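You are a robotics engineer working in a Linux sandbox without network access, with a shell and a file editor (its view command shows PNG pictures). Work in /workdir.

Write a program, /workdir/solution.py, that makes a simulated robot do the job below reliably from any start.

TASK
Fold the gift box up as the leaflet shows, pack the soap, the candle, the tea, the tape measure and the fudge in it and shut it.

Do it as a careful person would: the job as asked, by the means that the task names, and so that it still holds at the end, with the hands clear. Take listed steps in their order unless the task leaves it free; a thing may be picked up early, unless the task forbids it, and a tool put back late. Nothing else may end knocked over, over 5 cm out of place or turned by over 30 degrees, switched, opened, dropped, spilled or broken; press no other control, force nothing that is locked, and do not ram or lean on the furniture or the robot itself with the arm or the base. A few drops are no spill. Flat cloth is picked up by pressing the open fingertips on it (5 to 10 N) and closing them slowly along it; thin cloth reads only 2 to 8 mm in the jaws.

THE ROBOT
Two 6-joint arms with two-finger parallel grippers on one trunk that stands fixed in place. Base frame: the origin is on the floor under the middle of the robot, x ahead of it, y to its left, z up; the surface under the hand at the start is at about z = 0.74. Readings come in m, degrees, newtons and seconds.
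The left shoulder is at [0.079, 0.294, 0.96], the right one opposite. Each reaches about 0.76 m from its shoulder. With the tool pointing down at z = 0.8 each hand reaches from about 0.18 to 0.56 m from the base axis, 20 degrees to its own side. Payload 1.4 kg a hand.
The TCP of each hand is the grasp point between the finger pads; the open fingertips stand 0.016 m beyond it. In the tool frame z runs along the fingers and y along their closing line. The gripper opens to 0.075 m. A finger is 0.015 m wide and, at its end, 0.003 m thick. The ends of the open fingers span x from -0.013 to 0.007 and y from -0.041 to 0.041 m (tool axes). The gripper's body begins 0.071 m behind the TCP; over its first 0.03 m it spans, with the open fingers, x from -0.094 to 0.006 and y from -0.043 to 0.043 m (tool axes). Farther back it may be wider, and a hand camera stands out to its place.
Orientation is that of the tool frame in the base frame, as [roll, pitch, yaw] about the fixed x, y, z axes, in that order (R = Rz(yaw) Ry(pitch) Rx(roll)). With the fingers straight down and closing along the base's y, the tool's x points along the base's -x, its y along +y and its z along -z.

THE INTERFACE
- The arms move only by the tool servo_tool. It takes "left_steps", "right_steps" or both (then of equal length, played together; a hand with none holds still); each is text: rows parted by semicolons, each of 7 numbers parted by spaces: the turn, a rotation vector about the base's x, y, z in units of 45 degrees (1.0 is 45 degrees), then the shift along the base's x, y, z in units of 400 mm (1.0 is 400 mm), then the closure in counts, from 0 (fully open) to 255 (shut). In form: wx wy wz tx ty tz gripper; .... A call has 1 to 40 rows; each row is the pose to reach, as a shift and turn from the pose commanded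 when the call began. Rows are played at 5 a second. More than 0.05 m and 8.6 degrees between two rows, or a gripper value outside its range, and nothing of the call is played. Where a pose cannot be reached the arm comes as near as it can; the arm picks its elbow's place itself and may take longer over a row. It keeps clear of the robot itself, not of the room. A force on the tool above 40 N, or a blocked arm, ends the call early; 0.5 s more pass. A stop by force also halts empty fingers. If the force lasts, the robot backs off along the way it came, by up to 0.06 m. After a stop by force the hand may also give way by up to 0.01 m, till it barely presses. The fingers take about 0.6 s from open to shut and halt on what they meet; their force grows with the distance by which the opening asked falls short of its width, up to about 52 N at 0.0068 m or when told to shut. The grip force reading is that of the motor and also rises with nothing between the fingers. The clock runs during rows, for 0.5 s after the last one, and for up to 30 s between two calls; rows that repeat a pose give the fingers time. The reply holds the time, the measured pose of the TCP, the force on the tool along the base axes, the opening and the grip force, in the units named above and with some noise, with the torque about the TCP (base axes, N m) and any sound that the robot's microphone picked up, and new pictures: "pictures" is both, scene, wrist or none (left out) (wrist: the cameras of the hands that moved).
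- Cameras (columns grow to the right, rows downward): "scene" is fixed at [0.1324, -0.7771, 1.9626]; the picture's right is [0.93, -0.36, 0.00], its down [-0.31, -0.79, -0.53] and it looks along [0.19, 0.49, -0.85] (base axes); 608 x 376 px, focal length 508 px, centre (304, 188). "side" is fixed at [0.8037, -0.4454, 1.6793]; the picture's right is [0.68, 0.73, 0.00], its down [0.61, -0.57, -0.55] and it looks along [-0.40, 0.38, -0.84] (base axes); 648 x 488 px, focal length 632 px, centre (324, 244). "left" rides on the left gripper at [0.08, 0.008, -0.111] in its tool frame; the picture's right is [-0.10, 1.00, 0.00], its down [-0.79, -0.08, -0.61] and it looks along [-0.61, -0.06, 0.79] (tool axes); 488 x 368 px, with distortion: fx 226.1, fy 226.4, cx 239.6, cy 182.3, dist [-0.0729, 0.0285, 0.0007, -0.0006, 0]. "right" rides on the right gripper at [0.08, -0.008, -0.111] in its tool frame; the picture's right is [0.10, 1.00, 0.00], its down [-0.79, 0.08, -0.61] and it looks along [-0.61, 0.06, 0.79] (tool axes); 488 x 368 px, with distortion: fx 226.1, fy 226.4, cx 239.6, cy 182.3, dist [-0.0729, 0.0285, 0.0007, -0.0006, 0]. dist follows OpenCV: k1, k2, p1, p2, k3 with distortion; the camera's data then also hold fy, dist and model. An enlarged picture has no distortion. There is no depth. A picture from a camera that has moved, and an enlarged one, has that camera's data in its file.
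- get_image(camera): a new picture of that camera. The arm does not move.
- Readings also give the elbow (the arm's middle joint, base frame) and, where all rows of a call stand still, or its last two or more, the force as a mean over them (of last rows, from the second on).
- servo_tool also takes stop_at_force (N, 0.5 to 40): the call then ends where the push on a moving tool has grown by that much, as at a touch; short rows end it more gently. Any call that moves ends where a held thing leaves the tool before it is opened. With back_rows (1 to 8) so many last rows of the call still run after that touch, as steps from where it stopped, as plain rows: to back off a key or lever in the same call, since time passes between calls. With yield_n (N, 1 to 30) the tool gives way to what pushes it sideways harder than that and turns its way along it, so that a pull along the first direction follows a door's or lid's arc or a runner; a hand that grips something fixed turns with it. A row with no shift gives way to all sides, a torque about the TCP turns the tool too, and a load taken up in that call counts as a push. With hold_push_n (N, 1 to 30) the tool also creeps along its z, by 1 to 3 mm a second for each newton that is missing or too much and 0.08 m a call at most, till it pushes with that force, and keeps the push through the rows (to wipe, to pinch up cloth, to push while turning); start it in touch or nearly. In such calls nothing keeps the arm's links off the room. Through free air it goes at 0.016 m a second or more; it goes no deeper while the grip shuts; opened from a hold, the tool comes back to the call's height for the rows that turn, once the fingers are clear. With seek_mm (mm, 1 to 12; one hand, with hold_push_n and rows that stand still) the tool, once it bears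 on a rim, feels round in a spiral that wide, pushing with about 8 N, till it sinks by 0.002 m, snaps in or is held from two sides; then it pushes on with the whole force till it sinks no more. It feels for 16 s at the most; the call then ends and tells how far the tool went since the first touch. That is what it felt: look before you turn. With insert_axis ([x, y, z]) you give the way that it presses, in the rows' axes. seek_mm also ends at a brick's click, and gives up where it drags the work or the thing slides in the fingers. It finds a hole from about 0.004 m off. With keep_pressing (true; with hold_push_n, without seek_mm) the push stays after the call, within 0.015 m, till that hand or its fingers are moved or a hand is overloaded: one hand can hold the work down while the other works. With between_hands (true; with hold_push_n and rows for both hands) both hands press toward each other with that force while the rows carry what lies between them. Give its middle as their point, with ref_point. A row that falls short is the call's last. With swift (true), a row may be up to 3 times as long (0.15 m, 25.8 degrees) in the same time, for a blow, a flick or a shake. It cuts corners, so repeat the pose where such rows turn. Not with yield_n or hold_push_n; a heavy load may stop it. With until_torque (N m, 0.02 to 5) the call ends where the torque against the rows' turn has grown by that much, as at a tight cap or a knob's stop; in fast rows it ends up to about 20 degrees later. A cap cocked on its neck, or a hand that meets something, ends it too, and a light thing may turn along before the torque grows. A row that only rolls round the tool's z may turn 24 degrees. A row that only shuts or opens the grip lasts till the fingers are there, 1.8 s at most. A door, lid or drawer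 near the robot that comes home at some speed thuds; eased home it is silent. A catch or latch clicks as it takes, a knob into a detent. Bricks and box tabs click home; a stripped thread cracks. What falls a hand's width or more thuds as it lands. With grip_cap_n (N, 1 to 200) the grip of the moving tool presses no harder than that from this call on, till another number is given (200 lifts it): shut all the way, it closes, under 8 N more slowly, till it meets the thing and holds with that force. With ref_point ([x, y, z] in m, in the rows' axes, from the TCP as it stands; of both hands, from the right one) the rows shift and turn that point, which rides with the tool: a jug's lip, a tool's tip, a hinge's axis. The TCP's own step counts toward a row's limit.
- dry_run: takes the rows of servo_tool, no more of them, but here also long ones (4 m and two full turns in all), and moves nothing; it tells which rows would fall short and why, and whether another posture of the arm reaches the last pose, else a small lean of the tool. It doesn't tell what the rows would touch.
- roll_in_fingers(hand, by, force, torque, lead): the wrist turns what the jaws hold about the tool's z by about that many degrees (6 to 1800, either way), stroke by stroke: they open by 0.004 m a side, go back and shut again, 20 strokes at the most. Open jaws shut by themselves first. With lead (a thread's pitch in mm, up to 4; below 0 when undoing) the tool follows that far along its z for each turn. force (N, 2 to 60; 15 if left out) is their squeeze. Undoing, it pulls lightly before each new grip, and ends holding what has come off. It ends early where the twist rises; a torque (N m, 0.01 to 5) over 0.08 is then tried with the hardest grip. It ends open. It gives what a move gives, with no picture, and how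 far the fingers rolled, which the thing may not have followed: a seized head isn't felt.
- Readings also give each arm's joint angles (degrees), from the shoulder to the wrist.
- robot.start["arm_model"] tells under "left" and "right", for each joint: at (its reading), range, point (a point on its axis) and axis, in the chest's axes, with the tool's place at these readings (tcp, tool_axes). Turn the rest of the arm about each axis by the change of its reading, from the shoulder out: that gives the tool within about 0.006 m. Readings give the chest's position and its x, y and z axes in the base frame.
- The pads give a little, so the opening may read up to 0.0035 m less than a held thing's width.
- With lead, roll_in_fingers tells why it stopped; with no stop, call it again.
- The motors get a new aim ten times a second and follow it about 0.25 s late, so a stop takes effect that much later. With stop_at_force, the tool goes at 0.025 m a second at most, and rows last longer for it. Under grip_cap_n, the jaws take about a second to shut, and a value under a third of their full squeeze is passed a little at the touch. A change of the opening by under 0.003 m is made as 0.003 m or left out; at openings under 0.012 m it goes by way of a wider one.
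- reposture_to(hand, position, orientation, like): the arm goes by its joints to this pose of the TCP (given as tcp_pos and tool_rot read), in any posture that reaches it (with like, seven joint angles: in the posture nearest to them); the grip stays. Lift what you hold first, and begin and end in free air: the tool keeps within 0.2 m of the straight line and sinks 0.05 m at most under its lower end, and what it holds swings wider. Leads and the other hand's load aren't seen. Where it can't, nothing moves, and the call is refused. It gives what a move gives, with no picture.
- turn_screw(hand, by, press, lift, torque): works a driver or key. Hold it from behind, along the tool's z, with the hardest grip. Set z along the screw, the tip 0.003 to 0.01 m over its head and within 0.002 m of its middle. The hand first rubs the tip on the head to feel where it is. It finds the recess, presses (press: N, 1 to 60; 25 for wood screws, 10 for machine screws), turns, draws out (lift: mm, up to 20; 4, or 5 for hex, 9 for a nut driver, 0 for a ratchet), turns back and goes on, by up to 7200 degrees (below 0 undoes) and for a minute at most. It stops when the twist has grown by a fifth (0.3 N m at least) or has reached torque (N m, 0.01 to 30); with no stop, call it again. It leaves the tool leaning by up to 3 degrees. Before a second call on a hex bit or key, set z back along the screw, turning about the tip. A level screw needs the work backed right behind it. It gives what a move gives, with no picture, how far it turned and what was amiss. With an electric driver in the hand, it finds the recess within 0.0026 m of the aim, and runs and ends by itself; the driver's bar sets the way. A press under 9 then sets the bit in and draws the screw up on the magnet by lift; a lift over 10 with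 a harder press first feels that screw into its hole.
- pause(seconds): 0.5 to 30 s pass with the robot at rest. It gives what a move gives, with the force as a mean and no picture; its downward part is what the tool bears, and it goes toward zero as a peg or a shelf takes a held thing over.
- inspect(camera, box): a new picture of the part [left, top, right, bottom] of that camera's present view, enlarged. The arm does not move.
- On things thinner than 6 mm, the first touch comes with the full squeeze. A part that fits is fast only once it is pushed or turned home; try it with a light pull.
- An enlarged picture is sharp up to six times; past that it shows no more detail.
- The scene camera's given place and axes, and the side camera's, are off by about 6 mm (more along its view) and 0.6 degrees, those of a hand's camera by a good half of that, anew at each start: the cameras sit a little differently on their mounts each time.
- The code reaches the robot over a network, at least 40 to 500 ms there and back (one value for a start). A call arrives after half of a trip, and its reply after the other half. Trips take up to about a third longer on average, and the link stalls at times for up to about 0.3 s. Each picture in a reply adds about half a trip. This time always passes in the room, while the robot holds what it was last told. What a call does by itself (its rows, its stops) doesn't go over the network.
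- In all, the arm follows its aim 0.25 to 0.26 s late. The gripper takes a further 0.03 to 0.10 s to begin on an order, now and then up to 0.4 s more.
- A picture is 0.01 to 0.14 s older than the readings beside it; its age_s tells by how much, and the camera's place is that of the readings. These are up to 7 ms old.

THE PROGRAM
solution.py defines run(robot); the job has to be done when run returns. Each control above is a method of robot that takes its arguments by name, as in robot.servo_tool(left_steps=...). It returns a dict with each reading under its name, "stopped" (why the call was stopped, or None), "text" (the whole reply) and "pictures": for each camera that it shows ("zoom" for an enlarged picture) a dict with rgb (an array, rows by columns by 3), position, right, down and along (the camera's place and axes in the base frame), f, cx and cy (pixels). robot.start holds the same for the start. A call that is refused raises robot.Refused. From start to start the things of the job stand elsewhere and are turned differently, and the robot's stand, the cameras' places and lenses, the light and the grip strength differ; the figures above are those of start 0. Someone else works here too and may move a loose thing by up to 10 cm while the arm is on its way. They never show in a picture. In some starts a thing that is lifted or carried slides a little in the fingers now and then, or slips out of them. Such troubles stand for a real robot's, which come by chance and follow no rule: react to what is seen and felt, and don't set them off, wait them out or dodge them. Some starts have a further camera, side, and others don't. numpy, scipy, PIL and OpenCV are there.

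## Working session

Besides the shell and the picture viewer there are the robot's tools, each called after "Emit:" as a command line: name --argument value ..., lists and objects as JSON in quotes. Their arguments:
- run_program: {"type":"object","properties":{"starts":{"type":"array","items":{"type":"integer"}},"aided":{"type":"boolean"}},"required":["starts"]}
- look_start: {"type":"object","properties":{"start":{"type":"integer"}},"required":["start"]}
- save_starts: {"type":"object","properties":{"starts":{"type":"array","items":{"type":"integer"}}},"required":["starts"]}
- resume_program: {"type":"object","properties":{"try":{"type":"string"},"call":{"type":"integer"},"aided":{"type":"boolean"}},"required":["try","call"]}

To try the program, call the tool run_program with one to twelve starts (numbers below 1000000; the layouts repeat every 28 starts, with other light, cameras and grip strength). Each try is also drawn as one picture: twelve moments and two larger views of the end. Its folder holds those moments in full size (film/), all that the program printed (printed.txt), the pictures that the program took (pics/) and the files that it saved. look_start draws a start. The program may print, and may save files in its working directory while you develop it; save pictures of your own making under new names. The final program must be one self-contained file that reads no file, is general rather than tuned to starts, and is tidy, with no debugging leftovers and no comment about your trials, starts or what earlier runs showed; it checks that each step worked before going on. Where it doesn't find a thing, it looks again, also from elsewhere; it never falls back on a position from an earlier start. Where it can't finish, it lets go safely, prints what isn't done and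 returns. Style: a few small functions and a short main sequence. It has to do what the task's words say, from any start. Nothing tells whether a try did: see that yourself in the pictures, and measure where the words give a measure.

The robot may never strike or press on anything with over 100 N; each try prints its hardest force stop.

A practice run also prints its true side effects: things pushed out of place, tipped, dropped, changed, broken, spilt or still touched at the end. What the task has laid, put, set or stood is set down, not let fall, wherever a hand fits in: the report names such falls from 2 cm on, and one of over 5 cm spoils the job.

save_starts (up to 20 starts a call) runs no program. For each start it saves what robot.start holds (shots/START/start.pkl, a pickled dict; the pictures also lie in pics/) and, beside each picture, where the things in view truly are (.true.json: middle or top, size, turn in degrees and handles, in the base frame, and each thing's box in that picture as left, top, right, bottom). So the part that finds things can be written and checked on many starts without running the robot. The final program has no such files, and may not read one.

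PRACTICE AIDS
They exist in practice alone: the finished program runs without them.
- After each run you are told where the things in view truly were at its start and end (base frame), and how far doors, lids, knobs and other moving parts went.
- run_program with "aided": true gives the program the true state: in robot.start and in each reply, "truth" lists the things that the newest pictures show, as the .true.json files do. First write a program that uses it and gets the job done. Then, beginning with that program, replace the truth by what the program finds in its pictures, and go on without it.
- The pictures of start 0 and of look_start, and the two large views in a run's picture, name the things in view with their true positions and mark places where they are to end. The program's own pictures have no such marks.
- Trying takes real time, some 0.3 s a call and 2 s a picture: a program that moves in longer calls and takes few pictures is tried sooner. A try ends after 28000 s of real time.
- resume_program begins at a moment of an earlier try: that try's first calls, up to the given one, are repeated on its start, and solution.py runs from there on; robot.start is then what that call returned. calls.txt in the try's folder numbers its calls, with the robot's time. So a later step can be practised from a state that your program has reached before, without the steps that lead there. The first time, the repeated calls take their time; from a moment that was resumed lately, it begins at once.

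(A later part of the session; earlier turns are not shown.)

Emit:
run_program --starts '[8,5,2,12]' --aided true

```text
start 8: the program ran to its end; ended at 180 s after 81 calls; force stops 0; side effects: none; picture: runs/067_start8/film.png
truly, at the start (base frame, m): gift box middle [0.424, 0.001, 0.741], turned -173.0 degrees; soap middle [0.319, 0.248, 0.75], turned 177.0 degrees; gift box inside top [0.424, -0.001, 0.743], turned -173.0 degrees; candle middle [0.412, 0.268, 0.75], turned 73.0 degrees; tea middle [0.542, 0.242, 0.75], turned -84.0 degrees; tape measure middle [0.35, -0.38, 0.749], turned 42.0 degrees; fudge middle [0.391, -0.501, 0.75], turned 57.0 degrees; gift box right lid wing middle [0.353, -0.241, 0.741], turned to 0.0 degrees (shut 90.0, open 0.0); gift box right back ear middle [0.329, -0.128, 0.741], turned to 0.0 degrees (shut 90.0, open 0.0); gift box lid middle [0.453, -0.224, 0.741], turned to 0.0 degrees (shut 90.0, open 0.0); gift box back wall middle [0.439, -0.114, 0.741], turned to -0.0 degrees (shut 90.0, open 0.0); gift box right side middle [0.313, -0.013, 0.741], turned to 0.0 degrees (shut 90.0, open 0.0); gift box lid flap middle [0.467, -0.33, 0.741], turned to 0.0 degrees (shut 90.0, open 0.0); gift box left lid wing middle [0.554, -0.214, 0.741], turned to 0.0 degrees (shut 90.0, open 0.0); gift box left back ear middle [0.549, -0.099, 0.741], turned to 0.0 degrees (shut 90.0, open 0.0); gift box left side middle [0.534, 0.016, 0.741], turned to 0.0 degrees (shut 90.0, open 0.0)
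truly, at the end (base frame, m): gift box middle [0.427, 0.003, 0.742], turned -173.0 degrees; soap middle [0.319, 0.248, 0.75], turned 177.0 degrees; gift box inside top [0.427, 0.001, 0.743], turned -173.0 degrees; candle middle [0.412, 0.268, 0.75], turned 73.0 degrees; tea middle [0.542, 0.242, 0.75], turned -84.0 degrees; tape measure middle [0.35, -0.38, 0.749], turned 42.0 degrees; fudge middle [0.391, -0.501, 0.75], turned 57.0 degrees; gift box inner wall middle [0.405, 0.173, 0.742], turned to 0.1 degrees (shut 90.0, open 0.0); gift box wall top middle [0.409, 0.146, 0.742], turned to -0.1 degrees (shut 90.0, open 0.0); gift box front wall middle [0.412, 0.118, 0.742], turned to -0.0 degrees (shut 90.0, open 0.0); gift box left front ear middle [0.522, 0.133, 0.742], turned to 0.0 degrees (shut 90.0, open 0.0); gift box right front ear middle [0.302, 0.106, 0.742], turned to 0.0 degrees (shut 90.0, open 0.0); gift box left side middle [0.537, 0.017, 0.742], turned to 0.0 degrees (shut 90.0, open 0.0); gift box right side middle [0.316, -0.011, 0.742], turned to 0.0 degrees (shut 90.0, open 0.0); gift box back wall middle [0.441, -0.112, 0.741], turned to 0.0 degrees (shut 90.0, open 0.0); gift box left back ear middle [0.551, -0.098, 0.742], turned to 0.0 degrees (shut 90.0, open 0.0)
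truly, parts that move: gift box right lid wing turns from 90 (shut) to 0 (open) degrees: 0 at the start, 0 to 0.1 on the way, 0.1 at the end; gift box right back ear turns from 90 (shut) to 0 (open) degrees: 0 at the start, 0 to 0 on the way, 0 at the end; gift box lid turns from 90 (shut) to 0 (open) degrees: 0 at the start, 0 to 0 on the way, 0 at the end; gift box back wall turns from 90 (shut) to 0 (open) degrees: -0 at the start, -0 to -0 on the way, 0 at the end; gift box right side turns from 90 (shut) to 0 (open) degrees: 0 at the start, 0 to 0 on the way, 0 at the end; gift box lid flap turns from 90 (shut) to 0 (open) degrees: 0 at the start, 0 to 0.1 on the way, 0.1 at the end; gift box left lid wing turns from 90 (shut) to 0 (open) degrees: 0 at the start, 0 to 0 on the way, 0 at the end; gift box left back ear turns from 90 (shut) to 0 (open) degrees: 0 at the start, 0 to 0 on the way, 0 at the end

start 5: the program ran to its end; ended at 185 s after 81 calls; force stops 0; side effects: none; picture: runs/067_start5/film.png
truly, at the start (base frame, m): gift box middle [0.519, -0.098, 0.741], turned -17.0 degrees; soap middle [0.387, 0.142, 0.75], turned -124.0 degrees; gift box inside top [0.52, -0.096, 0.743], turned -17.0 degrees; candle middle [0.553, 0.358, 0.75], turned 23.0 degrees; tea middle [0.772, 0.263, 0.75], turned -95.0 degrees; tape measure middle [0.445, -0.361, 0.749], turned 173.0 degrees; fudge middle [0.471, -0.449, 0.75], turned -72.0 degrees; gift box left front ear middle [0.379, -0.178, 0.741], turned to -0.0 degrees (shut 90.0, open 0.0); gift box left side middle [0.413, -0.066, 0.741], turned to 0.0 degrees (shut 90.0, open 0.0); gift box front wall middle [0.486, -0.209, 0.741], turned to -0.0 degrees (shut 90.0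, open 0.0); gift box wall top middle [0.478, -0.236, 0.741], turned to -0.0 degrees (shut 90.0, open 0.0); gift box inner wall middle [0.47, -0.262, 0.741], turned to 0.0 degrees (shut 90.0, open 0.0); gift box left back ear middle [0.446, 0.045, 0.741], turned to 0.0 degrees (shut 90.0, open 0.0); gift box right front ear middle [0.592, -0.242, 0.741], turned to -0.0 degrees (shut 90.0, open 0.0); gift box back wall middle [0.553, 0.014, 0.741], turned to -0.0 degrees (shut 90.0, open 0.0); gift box right side middle [0.626, -0.13, 0.741], turned to 0.0 degrees (shut 90.0, open 0.0)
truly, at the end (base frame, m): gift box middle [0.523, -0.097, 0.742], turned -17.0 degrees; soap middle [0.387, 0.142, 0.75], turned -124.0 degrees; gift box inside top [0.523, -0.096, 0.743], turned -17.0 degrees; candle middle [0.553, 0.358, 0.75], turned 23.0 degrees; tea middle [0.772, 0.263, 0.75], turned -95.0 degrees; tape measure middle [0.445, -0.361, 0.749], turned 173.0 degrees; fudge middle [0.471, -0.449, 0.75], turned -72.0 degrees; gift box back wall middle [0.557, 0.014, 0.742], turned to 0.0 degrees (shut 90.0, open 0.0); gift box lid middle [0.589, 0.12, 0.741], turned to 0.0 degrees (shut 90.0, open 0.0); gift box left lid wing middle [0.493, 0.153, 0.742], turned to 0.1 degrees (shut 90.0, open 0.0); gift box left back ear middle [0.45, 0.046, 0.742], turned to 0.0 degrees (shut 90.0, open 0.0); gift box right lid wing middle [0.687, 0.094, 0.742], turned to 0.0 degrees (shut 90.0, open 0.0); gift box right back ear middle [0.663, -0.019, 0.742], turned to 0.0 degrees (shut 90.0, open 0.0); gift box lid flap middle [0.62, 0.222, 0.742], turned to 0.1 degrees (shut 90.0, open 0.0); gift box left side middle [0.417, -0.065, 0.742], turned to 0.0 degrees (shut 90.0, open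 0.0); gift box right side middle [0.629, -0.129, 0.742], turned to 0.0 degrees (shut 90.0, open 0.0)
truly, parts that move: gift box left front ear turns from 90 (shut) to 0 (open) degrees: -0 at the start, -0 to -0 on the way, 0 at the end; gift box left side turns from 90 (shut) to 0 (open) degrees: 0 at the start, 0 to 0 on the way, 0 at the end; gift box front wall turns from 90 (shut) to 0 (open) degrees: -0 at the start, -0 to -0 on the way, -0 at the end; gift box wall top turns from 90 (shut) to 0 (open) degrees: -0 at the start, -0 to -0 on the way, -0 at the end; gift box inner wall turns from 90 (shut) to 0 (open) degrees: 0 at the start, 0 to 0.1 on the way, 0.1 at the end; gift box left back ear turns from 90 (shut) to 0 (open) degrees: 0 at the start, 0 to 0 on the way, 0 at the end; gift box right front ear turns from 90 (shut) to 0 (open) degrees: -0 at the start, -0 to -0 on the way, 0 at the end; gift box back wall turns from 90 (shut) to 0 (open) degrees: -0 at the start, -0 to -0 on the way, 0 at the end

start 2: the program ran to its end; ended at 94 s after 45 calls; force stops 0; side effects: none; picture: runs/067_start2/film.png
truly, at the start (base frame, m): gift box middle [0.548, 0.108, 0.741], turned 154.0 degrees; soap middle [0.561, 0.434, 0.75], turned -79.0 degrees; gift box inside top [0.547, 0.107, 0.743], turned 154.0 degrees; candle middle [0.529, 0.333, 0.75], turned -179.0 degrees; tea middle [0.461, 0.45, 0.75], turned 66.0 degrees; tape measure middle [0.502, -0.271, 0.749], turned -123.0 degrees; fudge middle [0.723, -0.326, 0.75], turned 108.0 degrees; gift box lid flap middle [0.402, -0.192, 0.741], turned to 0.0 degrees (shut 90.0, open 0.0); gift box right front ear middle [0.5, 0.262, 0.741], turned to -0.0 degrees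 (shut 90.0, open 0.0); gift box lid middle [0.448, -0.096, 0.741], turned to 0.0 degrees (shut 90.0, open 0.0)
truly, at the end (base frame, m): gift box middle [0.548, 0.108, 0.741], turned 154.0 degrees; soap middle [0.561, 0.434, 0.75], turned -79.0 degrees; gift box inside top [0.547, 0.107, 0.743], turned 154.0 degrees; candle middle [0.529, 0.333, 0.75], turned -179.0 degrees; tea middle [0.461, 0.45, 0.75], turned 66.0 degrees; tape measure middle [0.502, -0.271, 0.749], turned -123.0 degrees; fudge middle [0.723, -0.326, 0.75], turned 108.0 degrees; gift box lid middle [0.448, -0.096, 0.741], turned to 0.0 degrees (shut 90.0, open 0.0); gift box back wall middle [0.497, 0.004, 0.741], turned to -0.0 degrees (shut 90.0, open 0.0); gift box right lid wing middle [0.356, -0.055, 0.741], turned to 0.0 degrees (shut 90.0, open 0.0); gift box right back ear middle [0.398, 0.053, 0.741], turned to 0.0 degrees (shut 90.0, open 0.0); gift box left lid wing middle [0.538, -0.143, 0.741], turned to 0.0 degrees (shut 90.0, open 0.0); gift box left back ear middle [0.597, -0.045, 0.741], turned to 0.0 degrees (shut 90.0, open 0.0); gift box lid flap middle [0.402, -0.192, 0.741], turned to 0.0 degrees (shut 90.0, open 0.0); gift box right side middle [0.448, 0.157, 0.741], turned to 0.0 degrees (shut 90.0, open 0.0); gift box left side middle [0.648, 0.059, 0.741], turned to 0.0 degrees (shut 90.0, open 0.0)
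truly, parts that move: gift box lid flap turns from 90 (shut) to 0 (open) degrees: 0 at the start, 0 to 0 on the way, 0 at the end; gift box right front ear turns from 90 (shut) to 0 (open) degrees: -0 at the start, -0 to -0 on the way, -0 at the end; gift box lid turns from 90 (shut) to 0 (open) degrees: 0 at the start, 0 to 0 on the way, 0 at the end; gift box right side turns from 90 (shut) to 0 (open) degrees: 0 at the start, 0 to 0 on the way, 0 at the end; gift box right lid wing turns from 90 (shut) to 0 (open) degrees: 0 at the start, 0 to 0 on the way, 0 at the end; gift box left lid wing turns from 90 (shut) to 0 (open) degrees: 0 at the start, 0 to 0 on the way, 0 at the end; gift box right back ear turns from 90 (shut) to 0 (open) degrees: 0 at the start, 0 to 0 on the way, 0 at the end; gift box front wall turns from 90 (shut) to 0 (open) degrees: -0 at the start, -0 to -0 on the way, -0 at the end

start 12: the program ran to its end; ended at 186 s after 81 calls; force stops 0; side effects: none; picture: runs/067_start12/film.png
truly, at the start (base frame, m): gift box middle [0.378, 0.173, 0.741], turned 176.0 degrees; soap middle [0.385, 0.411, 0.75], turned -7.0 degrees; gift box inside top [0.378, 0.171, 0.743], turned 176.0 degrees; candle middle [0.35, 0.537, 0.75], turned -155.0 degrees; tea middle [0.618, 0.366, 0.75], turned -90.0 degrees; tape measure middle [0.419, -0.335, 0.749], turned 119.0 degrees; fudge middle [0.597, -0.349, 0.75], turned 56.0 degrees; gift box right front ear middle [0.276, 0.299, 0.741], turned to -0.0 degrees (shut 90.0, open 0.0); gift box right lid wing middle [0.26, -0.049, 0.741], turned to 0.0 degrees (shut 90.0, open 0.0); gift box right back ear middle [0.258, 0.066, 0.741], turned to 0.0 degrees (shut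 90.0, open 0.0); gift box front wall middle [0.386, 0.289, 0.741], turned to -0.0 degrees (shut 90.0, open 0.0); gift box wall top middle [0.388, 0.317, 0.741], turned to -0.0 degrees (shut 90.0, open 0.0); gift box inner wall middle [0.39, 0.344, 0.741], turned to 0.0 degrees (shut 90.0, open 0.0); gift box lid middle [0.361, -0.054, 0.741], turned to 0.0 degrees (shut 90.0, open 0.0); gift box back wall middle [0.369, 0.057, 0.741], turned to -0.0 degrees (shut 90.0, open 0.0); gift box right side middle [0.267, 0.181, 0.741], turned to 0.0 degrees (shut 90.0, open 0.0)
truly, at the end (base frame, m): gift box middle [0.381, 0.173, 0.741], turned 176.0 degrees; soap middle [0.385, 0.411, 0.75], turned -7.0 degrees; gift box inside top [0.38, 0.171, 0.743], turned 176.0 degrees; candle middle [0.35, 0.537, 0.75], turned -155.0 degrees; tea middle [0.618, 0.366, 0.75], turned -90.0 degrees; tape measure middle [0.419, -0.335, 0.749], turned 119.0 degrees; fudge middle [0.597, -0.349, 0.75], turned 56.0 degrees; gift box front wall middle [0.389, 0.289, 0.742], turned to 0.0 degrees (shut 90.0, open 0.0); gift box wall top middle [0.391, 0.316, 0.742], turned to 0.1 degrees (shut 90.0, open 0.0); gift box right side middle [0.27, 0.18, 0.742], turned to 0.0 degrees (shut 90.0, open 0.0); gift box left side middle [0.491, 0.165, 0.742], turned to 0.0 degrees (shut 90.0, open 0.0); gift box right front ear middle [0.278, 0.298, 0.742], turned to 0.0 degrees (shut 90.0, open 0.0); gift box inner wall middle [0.393, 0.344, 0.742], turned to -0.0 degrees (shut 90.0, open 0.0); gift box left front ear middle [0.5, 0.282, 0.742], turned to 0.0 degrees (shut 90.0, open 0.0); gift box back wall middle [0.372, 0.057, 0.741], turned to -0.0 degrees (shut 90.0, open 0.0); gift box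 right back ear middle [0.262, 0.065, 0.742], turned to 0.0 degrees (shut 90.0, open 0.0)
truly, parts that move: gift box right front ear turns from 90 (shut) to 0 (open) degrees: -0 at the start, -0 to -0 on the way, 0 at the end; gift box right lid wing turns from 90 (shut) to 0 (open) degrees: 0 at the start, 0 to 0.1 on the way, 0.1 at the end; gift box right back ear turns from 90 (shut) to 0 (open) degrees: 0 at the start, 0 to 0 on the way, 0 at the end; gift box front wall turns from 90 (shut) to 0 (open) degrees: -0 at the start, -0 to -0 on the way, 0 at the end; gift box wall top turns from 90 (shut) to 0 (open) degrees: -0 at the start, -0 to 0.1 on the way, 0.1 at the end; gift box inner wall turns from 90 (shut) to 0 (open) degrees: 0 at the start, 0 to 0 on the way, -0 at the end; gift box lid turns from 90 (shut) to 0 (open) degrees: 0 at the start, 0 to 0 on the way, -0 at the end; gift box back wall turns from 90 (shut) to 0 (open) degrees: -0 at the start, -0 to -0 on the way, -0 at the end
```

```bash
cd /workdir; for s in 8 5 2 12; do echo == $s; grep -v "hover\|CHECK" runs/067_start$s/out.txt | tail -n +6 | sed 's/  */ /g' | cut -c1-110; done
```

```text
== 8
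 cal left 142 0 [ 0.4104 -0.0043 -173.358 ] wob [-1.1 -0.1 0.1 0.2 -0.2 -0.5]
 cal left 146 2 [ 0.4096 -0.0032 -173.2775] wob [0.8 0.4 0.4 0.1 0.1 0.5]
 cal left 138 1 [ 0.4097 -0.0036 -173.2478] wob [ 0.6 0. -0.2 -0.1 0.4 0.2]
 cal left 234 3 [ 0.4098 -0.0043 -173.295 ] wob [-0.9 0.6 -0.1 -0.1 -0.2 -0.4]
 cal left 153 0 [ 0.4096 -0.0041 -173.2608] wob [ 0.1 -0.1 -0.1 -0. 0.1 -0.2]
 cal left 266 2 [ 0.4099 -0.0047 -173.2832] wob [ 1.9 0.2 -0.4 -0.9 0.6 0. ]
 tips [-0.1575 0.2 -0.3333 0.4 ] 0.3297234106264133
 cal right 263 7 [ 0.4095 -0.0051 -173.3617] wob [ 0.1 0.2 0.1 0.2 0.6 -0.1]
 cal right 142 0 [ 0.409 -0.0054 -173.4434] wob [0.4 1. 1.1 0.7 0.1 0.3]
 cal right 169 0 [ 0.4093 -0.0051 -173.3825] wob [-1.4 0.3 0.2 -0. 0.3 -1.1]
 cal right 198 6 [ 0.4094 -0.005 -173.3567] wob [ 1.5 -0.1 -0.4 -0.4 0.7 0.4]
 cal right 259 2 [ 0.4094 -0.0048 -173.3756] wob [-0.3 0.2 -0.3 -0.5 -1.1 0.6]
 cal right 255 1 [ 0.4092 -0.005 -173.398 ] wob [ 0.7 0. -0. 0.1 -0.6 0.8]
 tips [-0.066 1. 0.7155 1.4 ] 0.7644864660380113
 cal scene 316 2 [ 0.4094 -0.0046 -173.3745] wob [-0.1 -0.6 0.1 -0.1 0. -0. ]
time 79.8 edge 0.24200000000000013 [np.float64(-0.7399999999999999), np.float64(0.6359999999999998)]
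touch left r 0.32 tip z 5.7 [ 1.2 0.3 14.3]
touch left r 0.63 tip z 10.0 [-2. 2.7 12.1]
touch right r 0.34 tip z 3.2 [ 1.5 -0.7 12.9]
touch right r 0.60 tip z 9.0 [-3.3 -2.7 14.3]
== 5
 cal left 174 3 [ 0.52 -0.1008 -16.9806] wob [-0.2 0.2 0.2 0.2 -0.2 0.2]
 cal left 216 0 [ 0.5193 -0.1011 -16.9676] wob [-0.3 1. 0.6 0.1 0.5 -0.6]
 cal left 277 3 [ 0.5195 -0.1018 -16.9856] wob [-1.5 0.1 0.5 0.6 0. -0.5]
 cal left 280 3 [ 0.5191 -0.1016 -16.9428] wob [ 0.4 0. 0.9 0.9 1.6 -0.5]
 cal left 177 4 [ 0.5188 -0.1008 -16.8882] wob [ 0.8 -0.3 0.4 0.1 1.4 -0.6]
 cal left 161 7 [ 0.519 -0.1009 -16.9208] wob [ 1.9 -0.3 -0.3 -0.4 0.8 -0.1]
 tips [1.0798 2.4 1.2778 2.2 ] 1.4614102274017173
 cal right 161 2 [ 0.5198 -0.101 -16.8208] wob [-0.4 0.5 0.5 0.3 -0.5 -0.2]
 cal right 273 0 [ 0.5195 -0.1012 -16.8571] wob [ 0.1 0.5 -0.7 -1. -0.5 -0.2]
 cal right 278 5 [ 0.5197 -0.1016 -16.8378] wob [ 1. -0.4 -1.1 -1. 0.7 0.5]
 cal right 276 7 [ 0.5193 -0.1018 -16.8932] wob [-0.8 -0.2 0.3 -0.2 0.4 -1.2]
 cal right 208 2 [ 0.5191 -0.1021 -16.9781] wob [1.5 1. 0.9 0.2 0.7 1.2]
 cal right 221 1 [ 0.5191 -0.102 -16.9877] wob [-0.2 0.5 0.9 0.5 -0.7 0.3]
 tips [-2.6201 2.4 -0.8189 2.2 ] 6.054410175412086
 cal scene 322 2 [ 0.5201 -0.1008 -16.9252] wob [-0. 1.1 -0.4 0. 0. 0.1]
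time 76.7 edge 0.30000000000000016 [np.float64(-0.7439999999999999), np.float64(0.6359999999999998)]
touch left r 0.52 tip z 7.4 [-2.5 -0.3 14.8]
touch left r 0.63 tip z 9.5 [-2.7 2.2 13.8]
touch right r 0.37 tip z 5.4 [ 0.9 -1.1 14.1]
touch right r 0.63 tip z 8.8 [ 0.2 -0.4 14.9]
== 2
 cal left 242 5 [ 0.5468 0.1078 154.1419] wob [ 0.7 -0.3 -0.7 -0.7 0.1 0.5]
 cal left 230 2 [ 0.5466 0.1079 154.115 ] wob [ 0. 0.3 -0.8 -1. 0.8 0. ]
 cal left 200 0 [ 0.5454 0.109 154.2368] wob [-0.5 -0.8 -0.9 -0.6 -0.9 0.2]
 cal left 159 6 [ 0.5446 0.1094 154.3646] wob [-1.3 -0.5 -0.4 -0.2 -1. 0. ]
 cal left 146 2 [ 0.5445 0.1098 154.3651] wob [-0.6 -0.6 -0.7 -0.3 -0.1 -0.6]
 cal left 251 3 [ 0.5442 0.1096 154.3733] wob [0.7 0.8 1. 0.9 0.4 0.1]
 tips [0.5872 2.6 1.0815 1.8 ] 2.662528394130291
 cal right 134 0 [ 0.5448 0.1105 154.5231] wob [ 0.1 -0.3 -0.3 -0.2 0.3 0.1]
 cal right 144 0 [ 0.5449 0.1107 154.5213] wob [0.1 0.1 0.2 0.2 0.2 0.1]
 cal right 219 1 [ 0.5448 0.111 154.5246] wob [-0.9 0.8 0.5 0.2 -0.3 -1.2]
 cal right 169 0 [ 0.5447 0.1104 154.4926] wob [-0.5 -1. -0.9 -0.6 -0.2 0.4]
 cal right 223 4 [ 0.5449 0.1107 154.5201] wob [ 1.5 -0.9 -1. -0.6 0.5 0.7]
 cal right 282 3 [ 0.5448 0.1105 154.5024] wob [ 1. -0.1 0.4 0.7 -0.1 1. ]
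 tips [-0.7283 3.4 0.4945 3.8 ] 4.461245479882087
 cal scene 271 2 [ 0.5451 0.1115 154.5346] wob [ 0.6 -0.7 -0.4 0. -0.1 0.1]
time 74.0 edge 0.3420000000000002 [np.float64(-0.6279999999999998), np.float64(0.7439999999999999)]
 NOTE 45 left hand out of reach, approached as far as the arm can: row 15 (row 15: the arm can't take that pos
TROUBLE a move fell short
[45 94s] | box -4,2,-1 | l 32,174,76 d 380,-139,-12 F -0,1,-0 w 75.0 f 0
== 12
 cal left 190 7 [ 0.3776 0.1766 -183.5905] wob [ 0.3 0.4 0.3 0.3 -0.3 0.4]
 cal left 134 0 [ 0.3779 0.1771 -183.5487] wob [-1.9 -0.8 -0.7 -0.4 -0.4 -0.9]
 cal left 134 0 [ 0.3758 0.1767 -183.3886] wob [1.2 1.4 1.1 0.4 0.2 0.1]
 cal left 178 0 [ 0.3748 0.1768 -183.3073] wob [-0.4 0.9 0.7 0.1 -0.3 -0.4]
 cal left 155 3 [ 0.3742 0.177 -183.2508] wob [0.6 0.1 0.4 0.4 0.3 0.5]
 cal left 212 2 [ 0.3742 0.177 -183.2845] wob [ 0.7 -0.1 -0.1 0.3 0.9 0. ]
 tips [-0.5211 1.6 0.5971 1.6 ] 0.6990201807447878
 cal right 250 3 [ 0.375 0.177 -183.3061] wob [0.7 0.6 1.1 1. 0.2 0.2]
 cal right 190 4 [ 0.3751 0.1777 -183.1995] wob [ 0.1 0.8 0.8 0.4 0.2 -0. ]
 cal right 168 3 [ 0.3751 0.1777 -183.1961] wob [0.1 0.3 0.4 0.3 0. 0.1]
 cal right 193 0 [ 0.3752 0.178 -183.165 ] wob [-0.1 0.9 1.2 0.9 0. -0.4]
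 cal right 214 1 [ 0.3754 0.1787 -183.0837] wob [ 1.3 0.7 0.9 0.6 1.3 -0.1]
 cal right 175 0 [ 0.3755 0.1788 -183.058 ] wob [-0.9 -0.1 0.4 0.5 0.4 -0.8]
 tips [-4.3806 3.8 -2.0037 4.4 ] 14.954098722722984
 cal scene 317 0 [ 0.3759 0.1793 -183.2272] wob [-0.6 -0.9 -0.4 -0.1 -0. 0.2]
time 82.5 edge 0.2060000000000001 [np.float64(-0.5759999999999997), np.float64(0.7959999999999999)]
touch left r 0.28 tip z 5.0 [-0.2 0.4 14.8]
touch left r 0.57 tip z 7.6 [-0.1 0.5 13.5]
touch right r 0.29 tip z 5.3 [-0.9 0.1 14.2]
touch right r 0.61 tip z 11.5 [-2.5 -2.1 14. ]
```

```bash
cd /workdir; cat parts.txt; wc -l dev/*.py tmp/e.py; cat dev/kin.py dev/rig.py
```

```text
dev/kin.py dev/rig.py dev/box.py dev/things.py dev/view.py dev/sight.py dev/find.py dev/plan.py dev/look.py dev/slide.py dev/fold.py dev/tray.py dev/pack.py dev/lid.py dev/job.py dev/dbg.py tmp/e.py
   19 dev/aid.py
   50 dev/box.py
   87 dev/dbg.py
   34 dev/fake.py
   78 dev/find.py
  128 dev/fold.py
   10 dev/job.py
  148 dev/kin.py
   95 dev/lid.py
   95 dev/look.py
   77 dev/model0.py
  138 dev/pack.py
  194 dev/plan.py
  166 dev/rig.py
   54 dev/rig0.py
  193 dev/sight.py
   89 dev/slide.py
   25 dev/things.py
  206 dev/tray.py
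   57 dev/view.py
   39 tmp/e.py
 1982 total
import contextlib
import itertools
import re

import cv2
import numpy as np
from scipy.ndimage import generate_binary_structure, map_coordinates, minimum_filter
from scipy.spatial.transform import Rotation

# ---------------------------------------------------------------- poses (all of these take arrays of them)


def rot(axis, angle):
    c, s = np.cos(angle), np.sin(angle)
    k, i, j = {'x': (0, 1, 2), 'y': (1, 2, 0), 'z': (2, 0, 1)}[axis]
    R = np.zeros(np.shape(angle) + (3, 3))
    R[..., k, k], R[..., i, i], R[..., j, j], R[..., j, i], R[..., i, j] = 1, c, c, s, -s
    return R


def pose(p=(0, 0, 0), R=np.eye(3)):
    T = np.zeros(np.broadcast_shapes(np.shape(p)[:-1], np.shape(R)[:-2]) + (4, 4))
    T[..., :3, :3], T[..., :3, 3], T[..., 3, 3] = R, p, 1
    return T


def vec(*parts):
    return np.stack(np.broadcast_arrays(*parts), -1).astype(float)


def shift(x=0., y=0., z=0.):
    return pose(vec(x, y, z))


def spin(axis, degrees):
    return pose(R=rot(axis, np.radians(degrees)))


def planar(x, y, degrees):
    return shift(x, y) @ spin('z', degrees)


def heading(T):
    return np.degrees(np.arctan2(T[..., 1, 0], T[..., 0, 0]))


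def wrap(degrees, period=360):
    return (degrees + period / 2) % period - period / 2


def inv(T):
    R = np.swapaxes(T[..., :3, :3], -1, -2)
    return pose(-(R @ T[..., :3, 3:])[..., 0], R)


def apply(T, P):
    P = np.asarray(P, float)
    if P.ndim == 1:
        return T[..., :3, :3] @ P + T[..., :3, 3]
    return P @ np.swapaxes(T[..., :3, :3], -1, -2) + T[..., None, :3, 3]


def norm(v):
    return np.linalg.norm(v, axis=-1)


def rotvec(R):
    return Rotation.from_matrix(R).as_rotvec()


def twist(x):
    return pose(x[..., :3], Rotation.from_rotvec(x[..., 3:]).as_matrix())


def between(A, B, t):
    turn = Rotation.from_rotvec(t * rotvec(B[:3, :3] @ A[:3, :3].T)).as_matrix()
    return pose(A[:3, 3] + t * (B[:3, 3] - A[:3, 3]), turn @ A[:3, :3])


def apart(A, B):
    return np.array([norm(A[:3, 3] - B[:3, 3]), norm(rotvec(B[:3, :3] @ A[:3, :3].T))])


# ---------------------------------------------------------------- the arms' geometry

SIDE = {'left': 1, 'right': -1}
OTHER = {'left': 'right', 'right': 'left'}
SHOULDER = {hand: np.array([.06, .3 * side, .96]) for hand, side in SIDE.items()}
LINKS = [('z', None), ('y', (.02, 0, 0)), ('y', (0, 0, .264)), ('y', (.245, 0, .06)), ('x', (0, 0, -.074)), ('z', (0, 0, 0))]
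LIMITS = np.radians([[-148, -88, -88, -178, -88, -118], [148, 118, 85, -2, 88, 118]])
DOWN = spin('y', 180)
FLANGE = shift(-.044, 0, -.1663) @ DOWN
TIP = shift(.001, 0, .015)
MASSES = [(1, (0, 0, .13), 1.47), (2, (.12, 0, .054), .98), (3, (0, 0, -.054), .47), (4, (0, 0, -.01), .4), (5, (0, 0, -.07), .6)]


def joints(hand, reading):
    q, s = reading[hand + '_joint angles'], SIDE[hand]
    return np.radians([-s * q[0], q[1], q[3] - 90, q[4] - 90, s * (q[5] - 90), s * q[6]])


def frames(hand, q):
    T, out = np.eye(4), []
    for i, (axis, offset) in enumerate(LINKS):
        T = T @ pose(offset or SHOULDER[hand], rot(axis, q[..., i]))
        out.append(T)
    return out


def fk(hand, q):
    return frames(hand, q)[-1] @ FLANGE


def jacobian(hand, q):
    """How the fingertips shift and turn with each joint."""
    F = frames(hand, q)
    tip = (F[-1] @ FLANGE @ TIP)[..., :3, 3]
    axes = [T[..., :3, 'xyz'.index(link[0])] for T, link in zip(F, LINKS)]
    return np.stack([np.concatenate([np.cross(a, tip - T[..., :3, 3]), a], -1) for a, T in zip(axes, F)], -1)


def ik(hand, T):
    """Joint angles for tool poses; where the arm is too short, it is stretched out."""
    W = T @ inv(FLANGE)
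    x, y, z = np.moveaxis(W[..., :3, 3] - SHOULDER[hand], -1, 0)
    swing = np.arctan2(y, x)
    M = rot('z', -swing) @ W[..., :3, :3]
    pitch = np.arctan2(M[..., 0, 2], M[..., 2, 2])
    r, h = np.hypot(x, y) - .02 + .074 * np.sin(pitch), z + .074 * np.cos(pitch)
    upper, lower, d = .264, np.hypot(.245, .06), np.hypot(r, h)
    lift = np.pi / 2 - np.arctan2(h, r) - np.arccos(np.clip((upper ** 2 + d ** 2 - lower ** 2) / (2 * upper * d), -1, 1))
    fore = np.arctan2(.06, .245) - np.arctan2(h - upper * np.cos(lift), r - upper * np.sin(lift))
    return vec(swing, lift, fore - lift, pitch - fore, -np.arcsin(np.clip(M[..., 1, 2], -1, 1)), np.arctan2(M[..., 1, 0], M[..., 1, 1]))


def leeway(q):
    """How far (degrees) joint angles lie inside the arm's range, a straight elbow being its end."""
    return np.degrees(np.minimum(np.minimum(q - LIMITS[0], LIMITS[1] - q).min(-1), (q[..., 2] + 1.2) / 2))


def gravity_torque(hand, q):
    F, tau = frames(hand, q), np.zeros(6)
    for i, centre, mass in MASSES:
        p = apply(F[i], centre)
        for j in range(1, i + 1):
            a, d = F[j][:3, 'xyz'.index(LINKS[j][0])], p - F[j][:3, 3]
            tau[j] += 9.81 * mass * (a[1] * d[0] - a[0] * d[1])
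    return tau


# ---------------------------------------------------------------- moving the soft arms

STIFFNESS = np.array([80., 80, 80, 10, 10, 10])
PLAY = np.radians([.15, .06, 0, .05, .11, .15])
SAG = np.radians([0, .06, .05, .7, 1., 0])
DROOP = np.radians([0, .1, .25, 0, 0, 0])
FREE = np.zeros(6)
WIDE = .075


class Trouble(Exception):
    """A step did not go as it should."""


class Slipped(Trouble):
    """What lay between the jaws has left them."""


def down(force):
    return np.array([0, 0, -force, 0, 0, 0.])


def wrench(T, *forces):
    """Forces, as pairs of point and force, summed up about the fingertips."""
    return sum(np.r_[f, np.cross(p - T[:3, 3], f)] for p, f in forces)


def giving(hand, q, push):
    """How far the joints give under a push, and what part that is of the most that the robot lets them trail."""
    J = jacobian(hand, q)
    give = push @ J / STIFFNESS
    lag = (J @ give[..., None])[..., 0]
    return give, np.maximum(norm(lag[..., :3]) / .108, norm(lag[..., 3:]) / .31)


class Arm:
    """One arm. Poses are those of the fingertips, in a frame whose z = 0 is the table top."""

    def __init__(self, hand, reading):
        self.hand, self.width = hand, WIDE
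        self.stand, self.offset = shift(z=-.74), np.zeros(6)
        self.q = joints(hand, reading)
        self.restart()

    def restart(self):
        self.aim, self.sent = self.q.copy(), fk(self.hand, self.q)
        self.way = self.lead = self.push = self.trim = FREE
        self.goal = self.tip()

    def place(self, q):
        return self.stand @ fk(self.hand, q + self.offset) @ TIP

    def solve(self, T):
        return ik(self.hand, inv(self.stand) @ T @ inv(TIP)) - self.offset

    def correct(self, stand, offset):
        q, self.stand, self.offset = self.solve(self.goal), stand, offset
        self.goal = self.place(q)

    def bent(self):
        return self.q - PLAY * self.way + SAG * (gravity_torque(self.hand, self.q) - self.push @ jacobian(self.hand, self.q))

    def pressing(self, T, push):
        """Pushes that build up to the one given: the fingertips first sink straight in, so that they do not skid."""
        J = jacobian(self.hand, self.solve(T))
        sinking = np.linalg.solve(J / STIFFNESS @ J.T + 1e-7 * np.eye(6), down(.007))
        return [sinking / 2, sinking, *np.linspace(sinking, push, 5), push]

    def tip(self):
        return self.place(self.bent())

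    def command(self, T, push):
        """The pose to ask for, so that the joints, which trail and give, get to T and push so hard there."""
        q = self.solve(T)
        weight = gravity_torque(self.hand, q)
        q = q - SAG * weight + self.trim
        moves = abs(q - self.aim) > .001
        friction = np.radians([.26, .15 + .13 * abs(weight[1]), .95, .75, .62, .48])
        self.way = np.where(moves, np.sign(q - self.aim), self.way)
        self.lead = self.lead + np.clip(self.way - self.lead, *(np.array([-1, 1]) * (.7 if push.any() else 2)))
        self.aim, self.goal, self.push = np.where(moves, q, self.aim), T, push
        give, strain = giving(self.hand, self.aim, push)
        return fk(self.hand, np.clip(self.aim + self.lead * (friction + PLAY) - DROOP + give / max(1, strain), *LIMITS))

    def row(self, T, width):
        step = np.r_[rotvec(T[:3, :3] @ self.sent[:3, :3].T) / (np.pi / 4), (T - self.sent)[:3, 3] / .4]
        return ' '.join('%.5f' % v for v in step) + ' %d' % round(255 * np.clip(1 - width / WIDE, 0, 1))


class Rig:
    def __init__(self, robot):
        self.robot, self.now = robot, robot.start
        self.arms = {hand: Arm(hand, self.now) for hand in SIDE}

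    def take(self, reading):
        self.now = reading
        for hand, arm in self.arms.items():
            arm.q = joints(hand, reading)

    def wait(self, seconds):
        self.take(self.robot.pause(seconds=seconds))

    def opening(self, hand):
        return self.now[hand + '_grip_width']

    def force(self, hand):
        return np.array(self.now[hand + '_wrist_force'])

    def play(self, hand, path, **options):
        self.play_together({hand: path}, **options)

    def play_together(self, paths, **options):
        """One row for each (pose, opening, push) of the paths; rows that are too long are split."""
        arms = [self.arms[hand] for hand in paths]
        rows, last = [], [arm.sent for arm in arms]
        for steps in zip(*paths.values()):
            asked = [arm.command(T, push) for arm, (T, _, push) in zip(arms, steps)]
            n = 1 + int(np.max([apart(A, B) / (.048, .145) for A, B in zip(last, asked)]))
            rows += [[(between(A, B, (k + 1) / n), step[1]) for A, B, step in zip(last, asked, steps)] for k in range(n)]
            last = asked
        for k in range(0, len(rows), 40):
            self.send(dict(zip(arms, zip(*rows[k:k + 40]))), options if k + 40 >= len(rows) else {})

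    def send(self, rows, options):
        steps = {arm.hand + '_steps': '; '.join(arm.row(*row) for row in rows[arm]) for arm in rows}
        self.take(self.robot.servo_tool(**steps, **options))
        short = re.search(r'as far as the arm can: row (\d+)', self.now['text'])
        for arm, own in rows.items():
            arm.sent, arm.width = own[int(short[1]) - 1 if short else -1]
        if 'now the measured one' in self.now['text']:
            for arm in self.arms.values():
                arm.restart()
        if self.now['stopped'] or short and int(short[1]) < len(own):
            raise (Slipped if 'left the tool' in self.now['text'] else Trouble)(self.now['stopped'] or 'a move fell short')

    def line(self, hand, *stops, step=.03, width=None, push=FREE, hold=0):
        """The path that leads straight from one pose to the next."""
        arm, path = self.arms[hand], []
        for A, B in zip((arm.goal,) + stops, stops):
            n = 1 + int((apart(A, B) / (step, min(.12, step * 12))).max())
            path += [(between(A, B, (k + 1) / n), arm.width if width is None else width, push) for k in range(n)]
        return path + path[-1:] * hold

    def move(self, hand, *stops, **how):
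        self.play(hand, self.line(hand, *stops, **how))

    def settle(self, hand):
        """In free air, take out what the joints still lack of the goal."""
        arm = self.arms[hand]
        for _ in range(2):
            if (apart(arm.tip(), arm.goal) < (.0012, .012)).all():
                break
            lack = arm.solve(arm.goal) - arm.bent()
            arm.trim = arm.trim + np.where(abs(lack) > .0015, np.clip(lack, -.02, .02), 0)
            self.play(hand, [(arm.goal, arm.width, FREE)] * 2)

    def press(self, hand, T, push):
        """Set the fingertips down from just above a pose, and push there."""
        arm = self.arms[hand]
        self.play(hand, self.line(hand, T, step=.004) + [(T, arm.width, p) for p in arm.pressing(T, push)])

    def grip(self, hand, width, rows=3, **options):
        arm = self.arms[hand]
        self.play(hand, [(arm.goal, width, arm.push)] * rows, **options)
```

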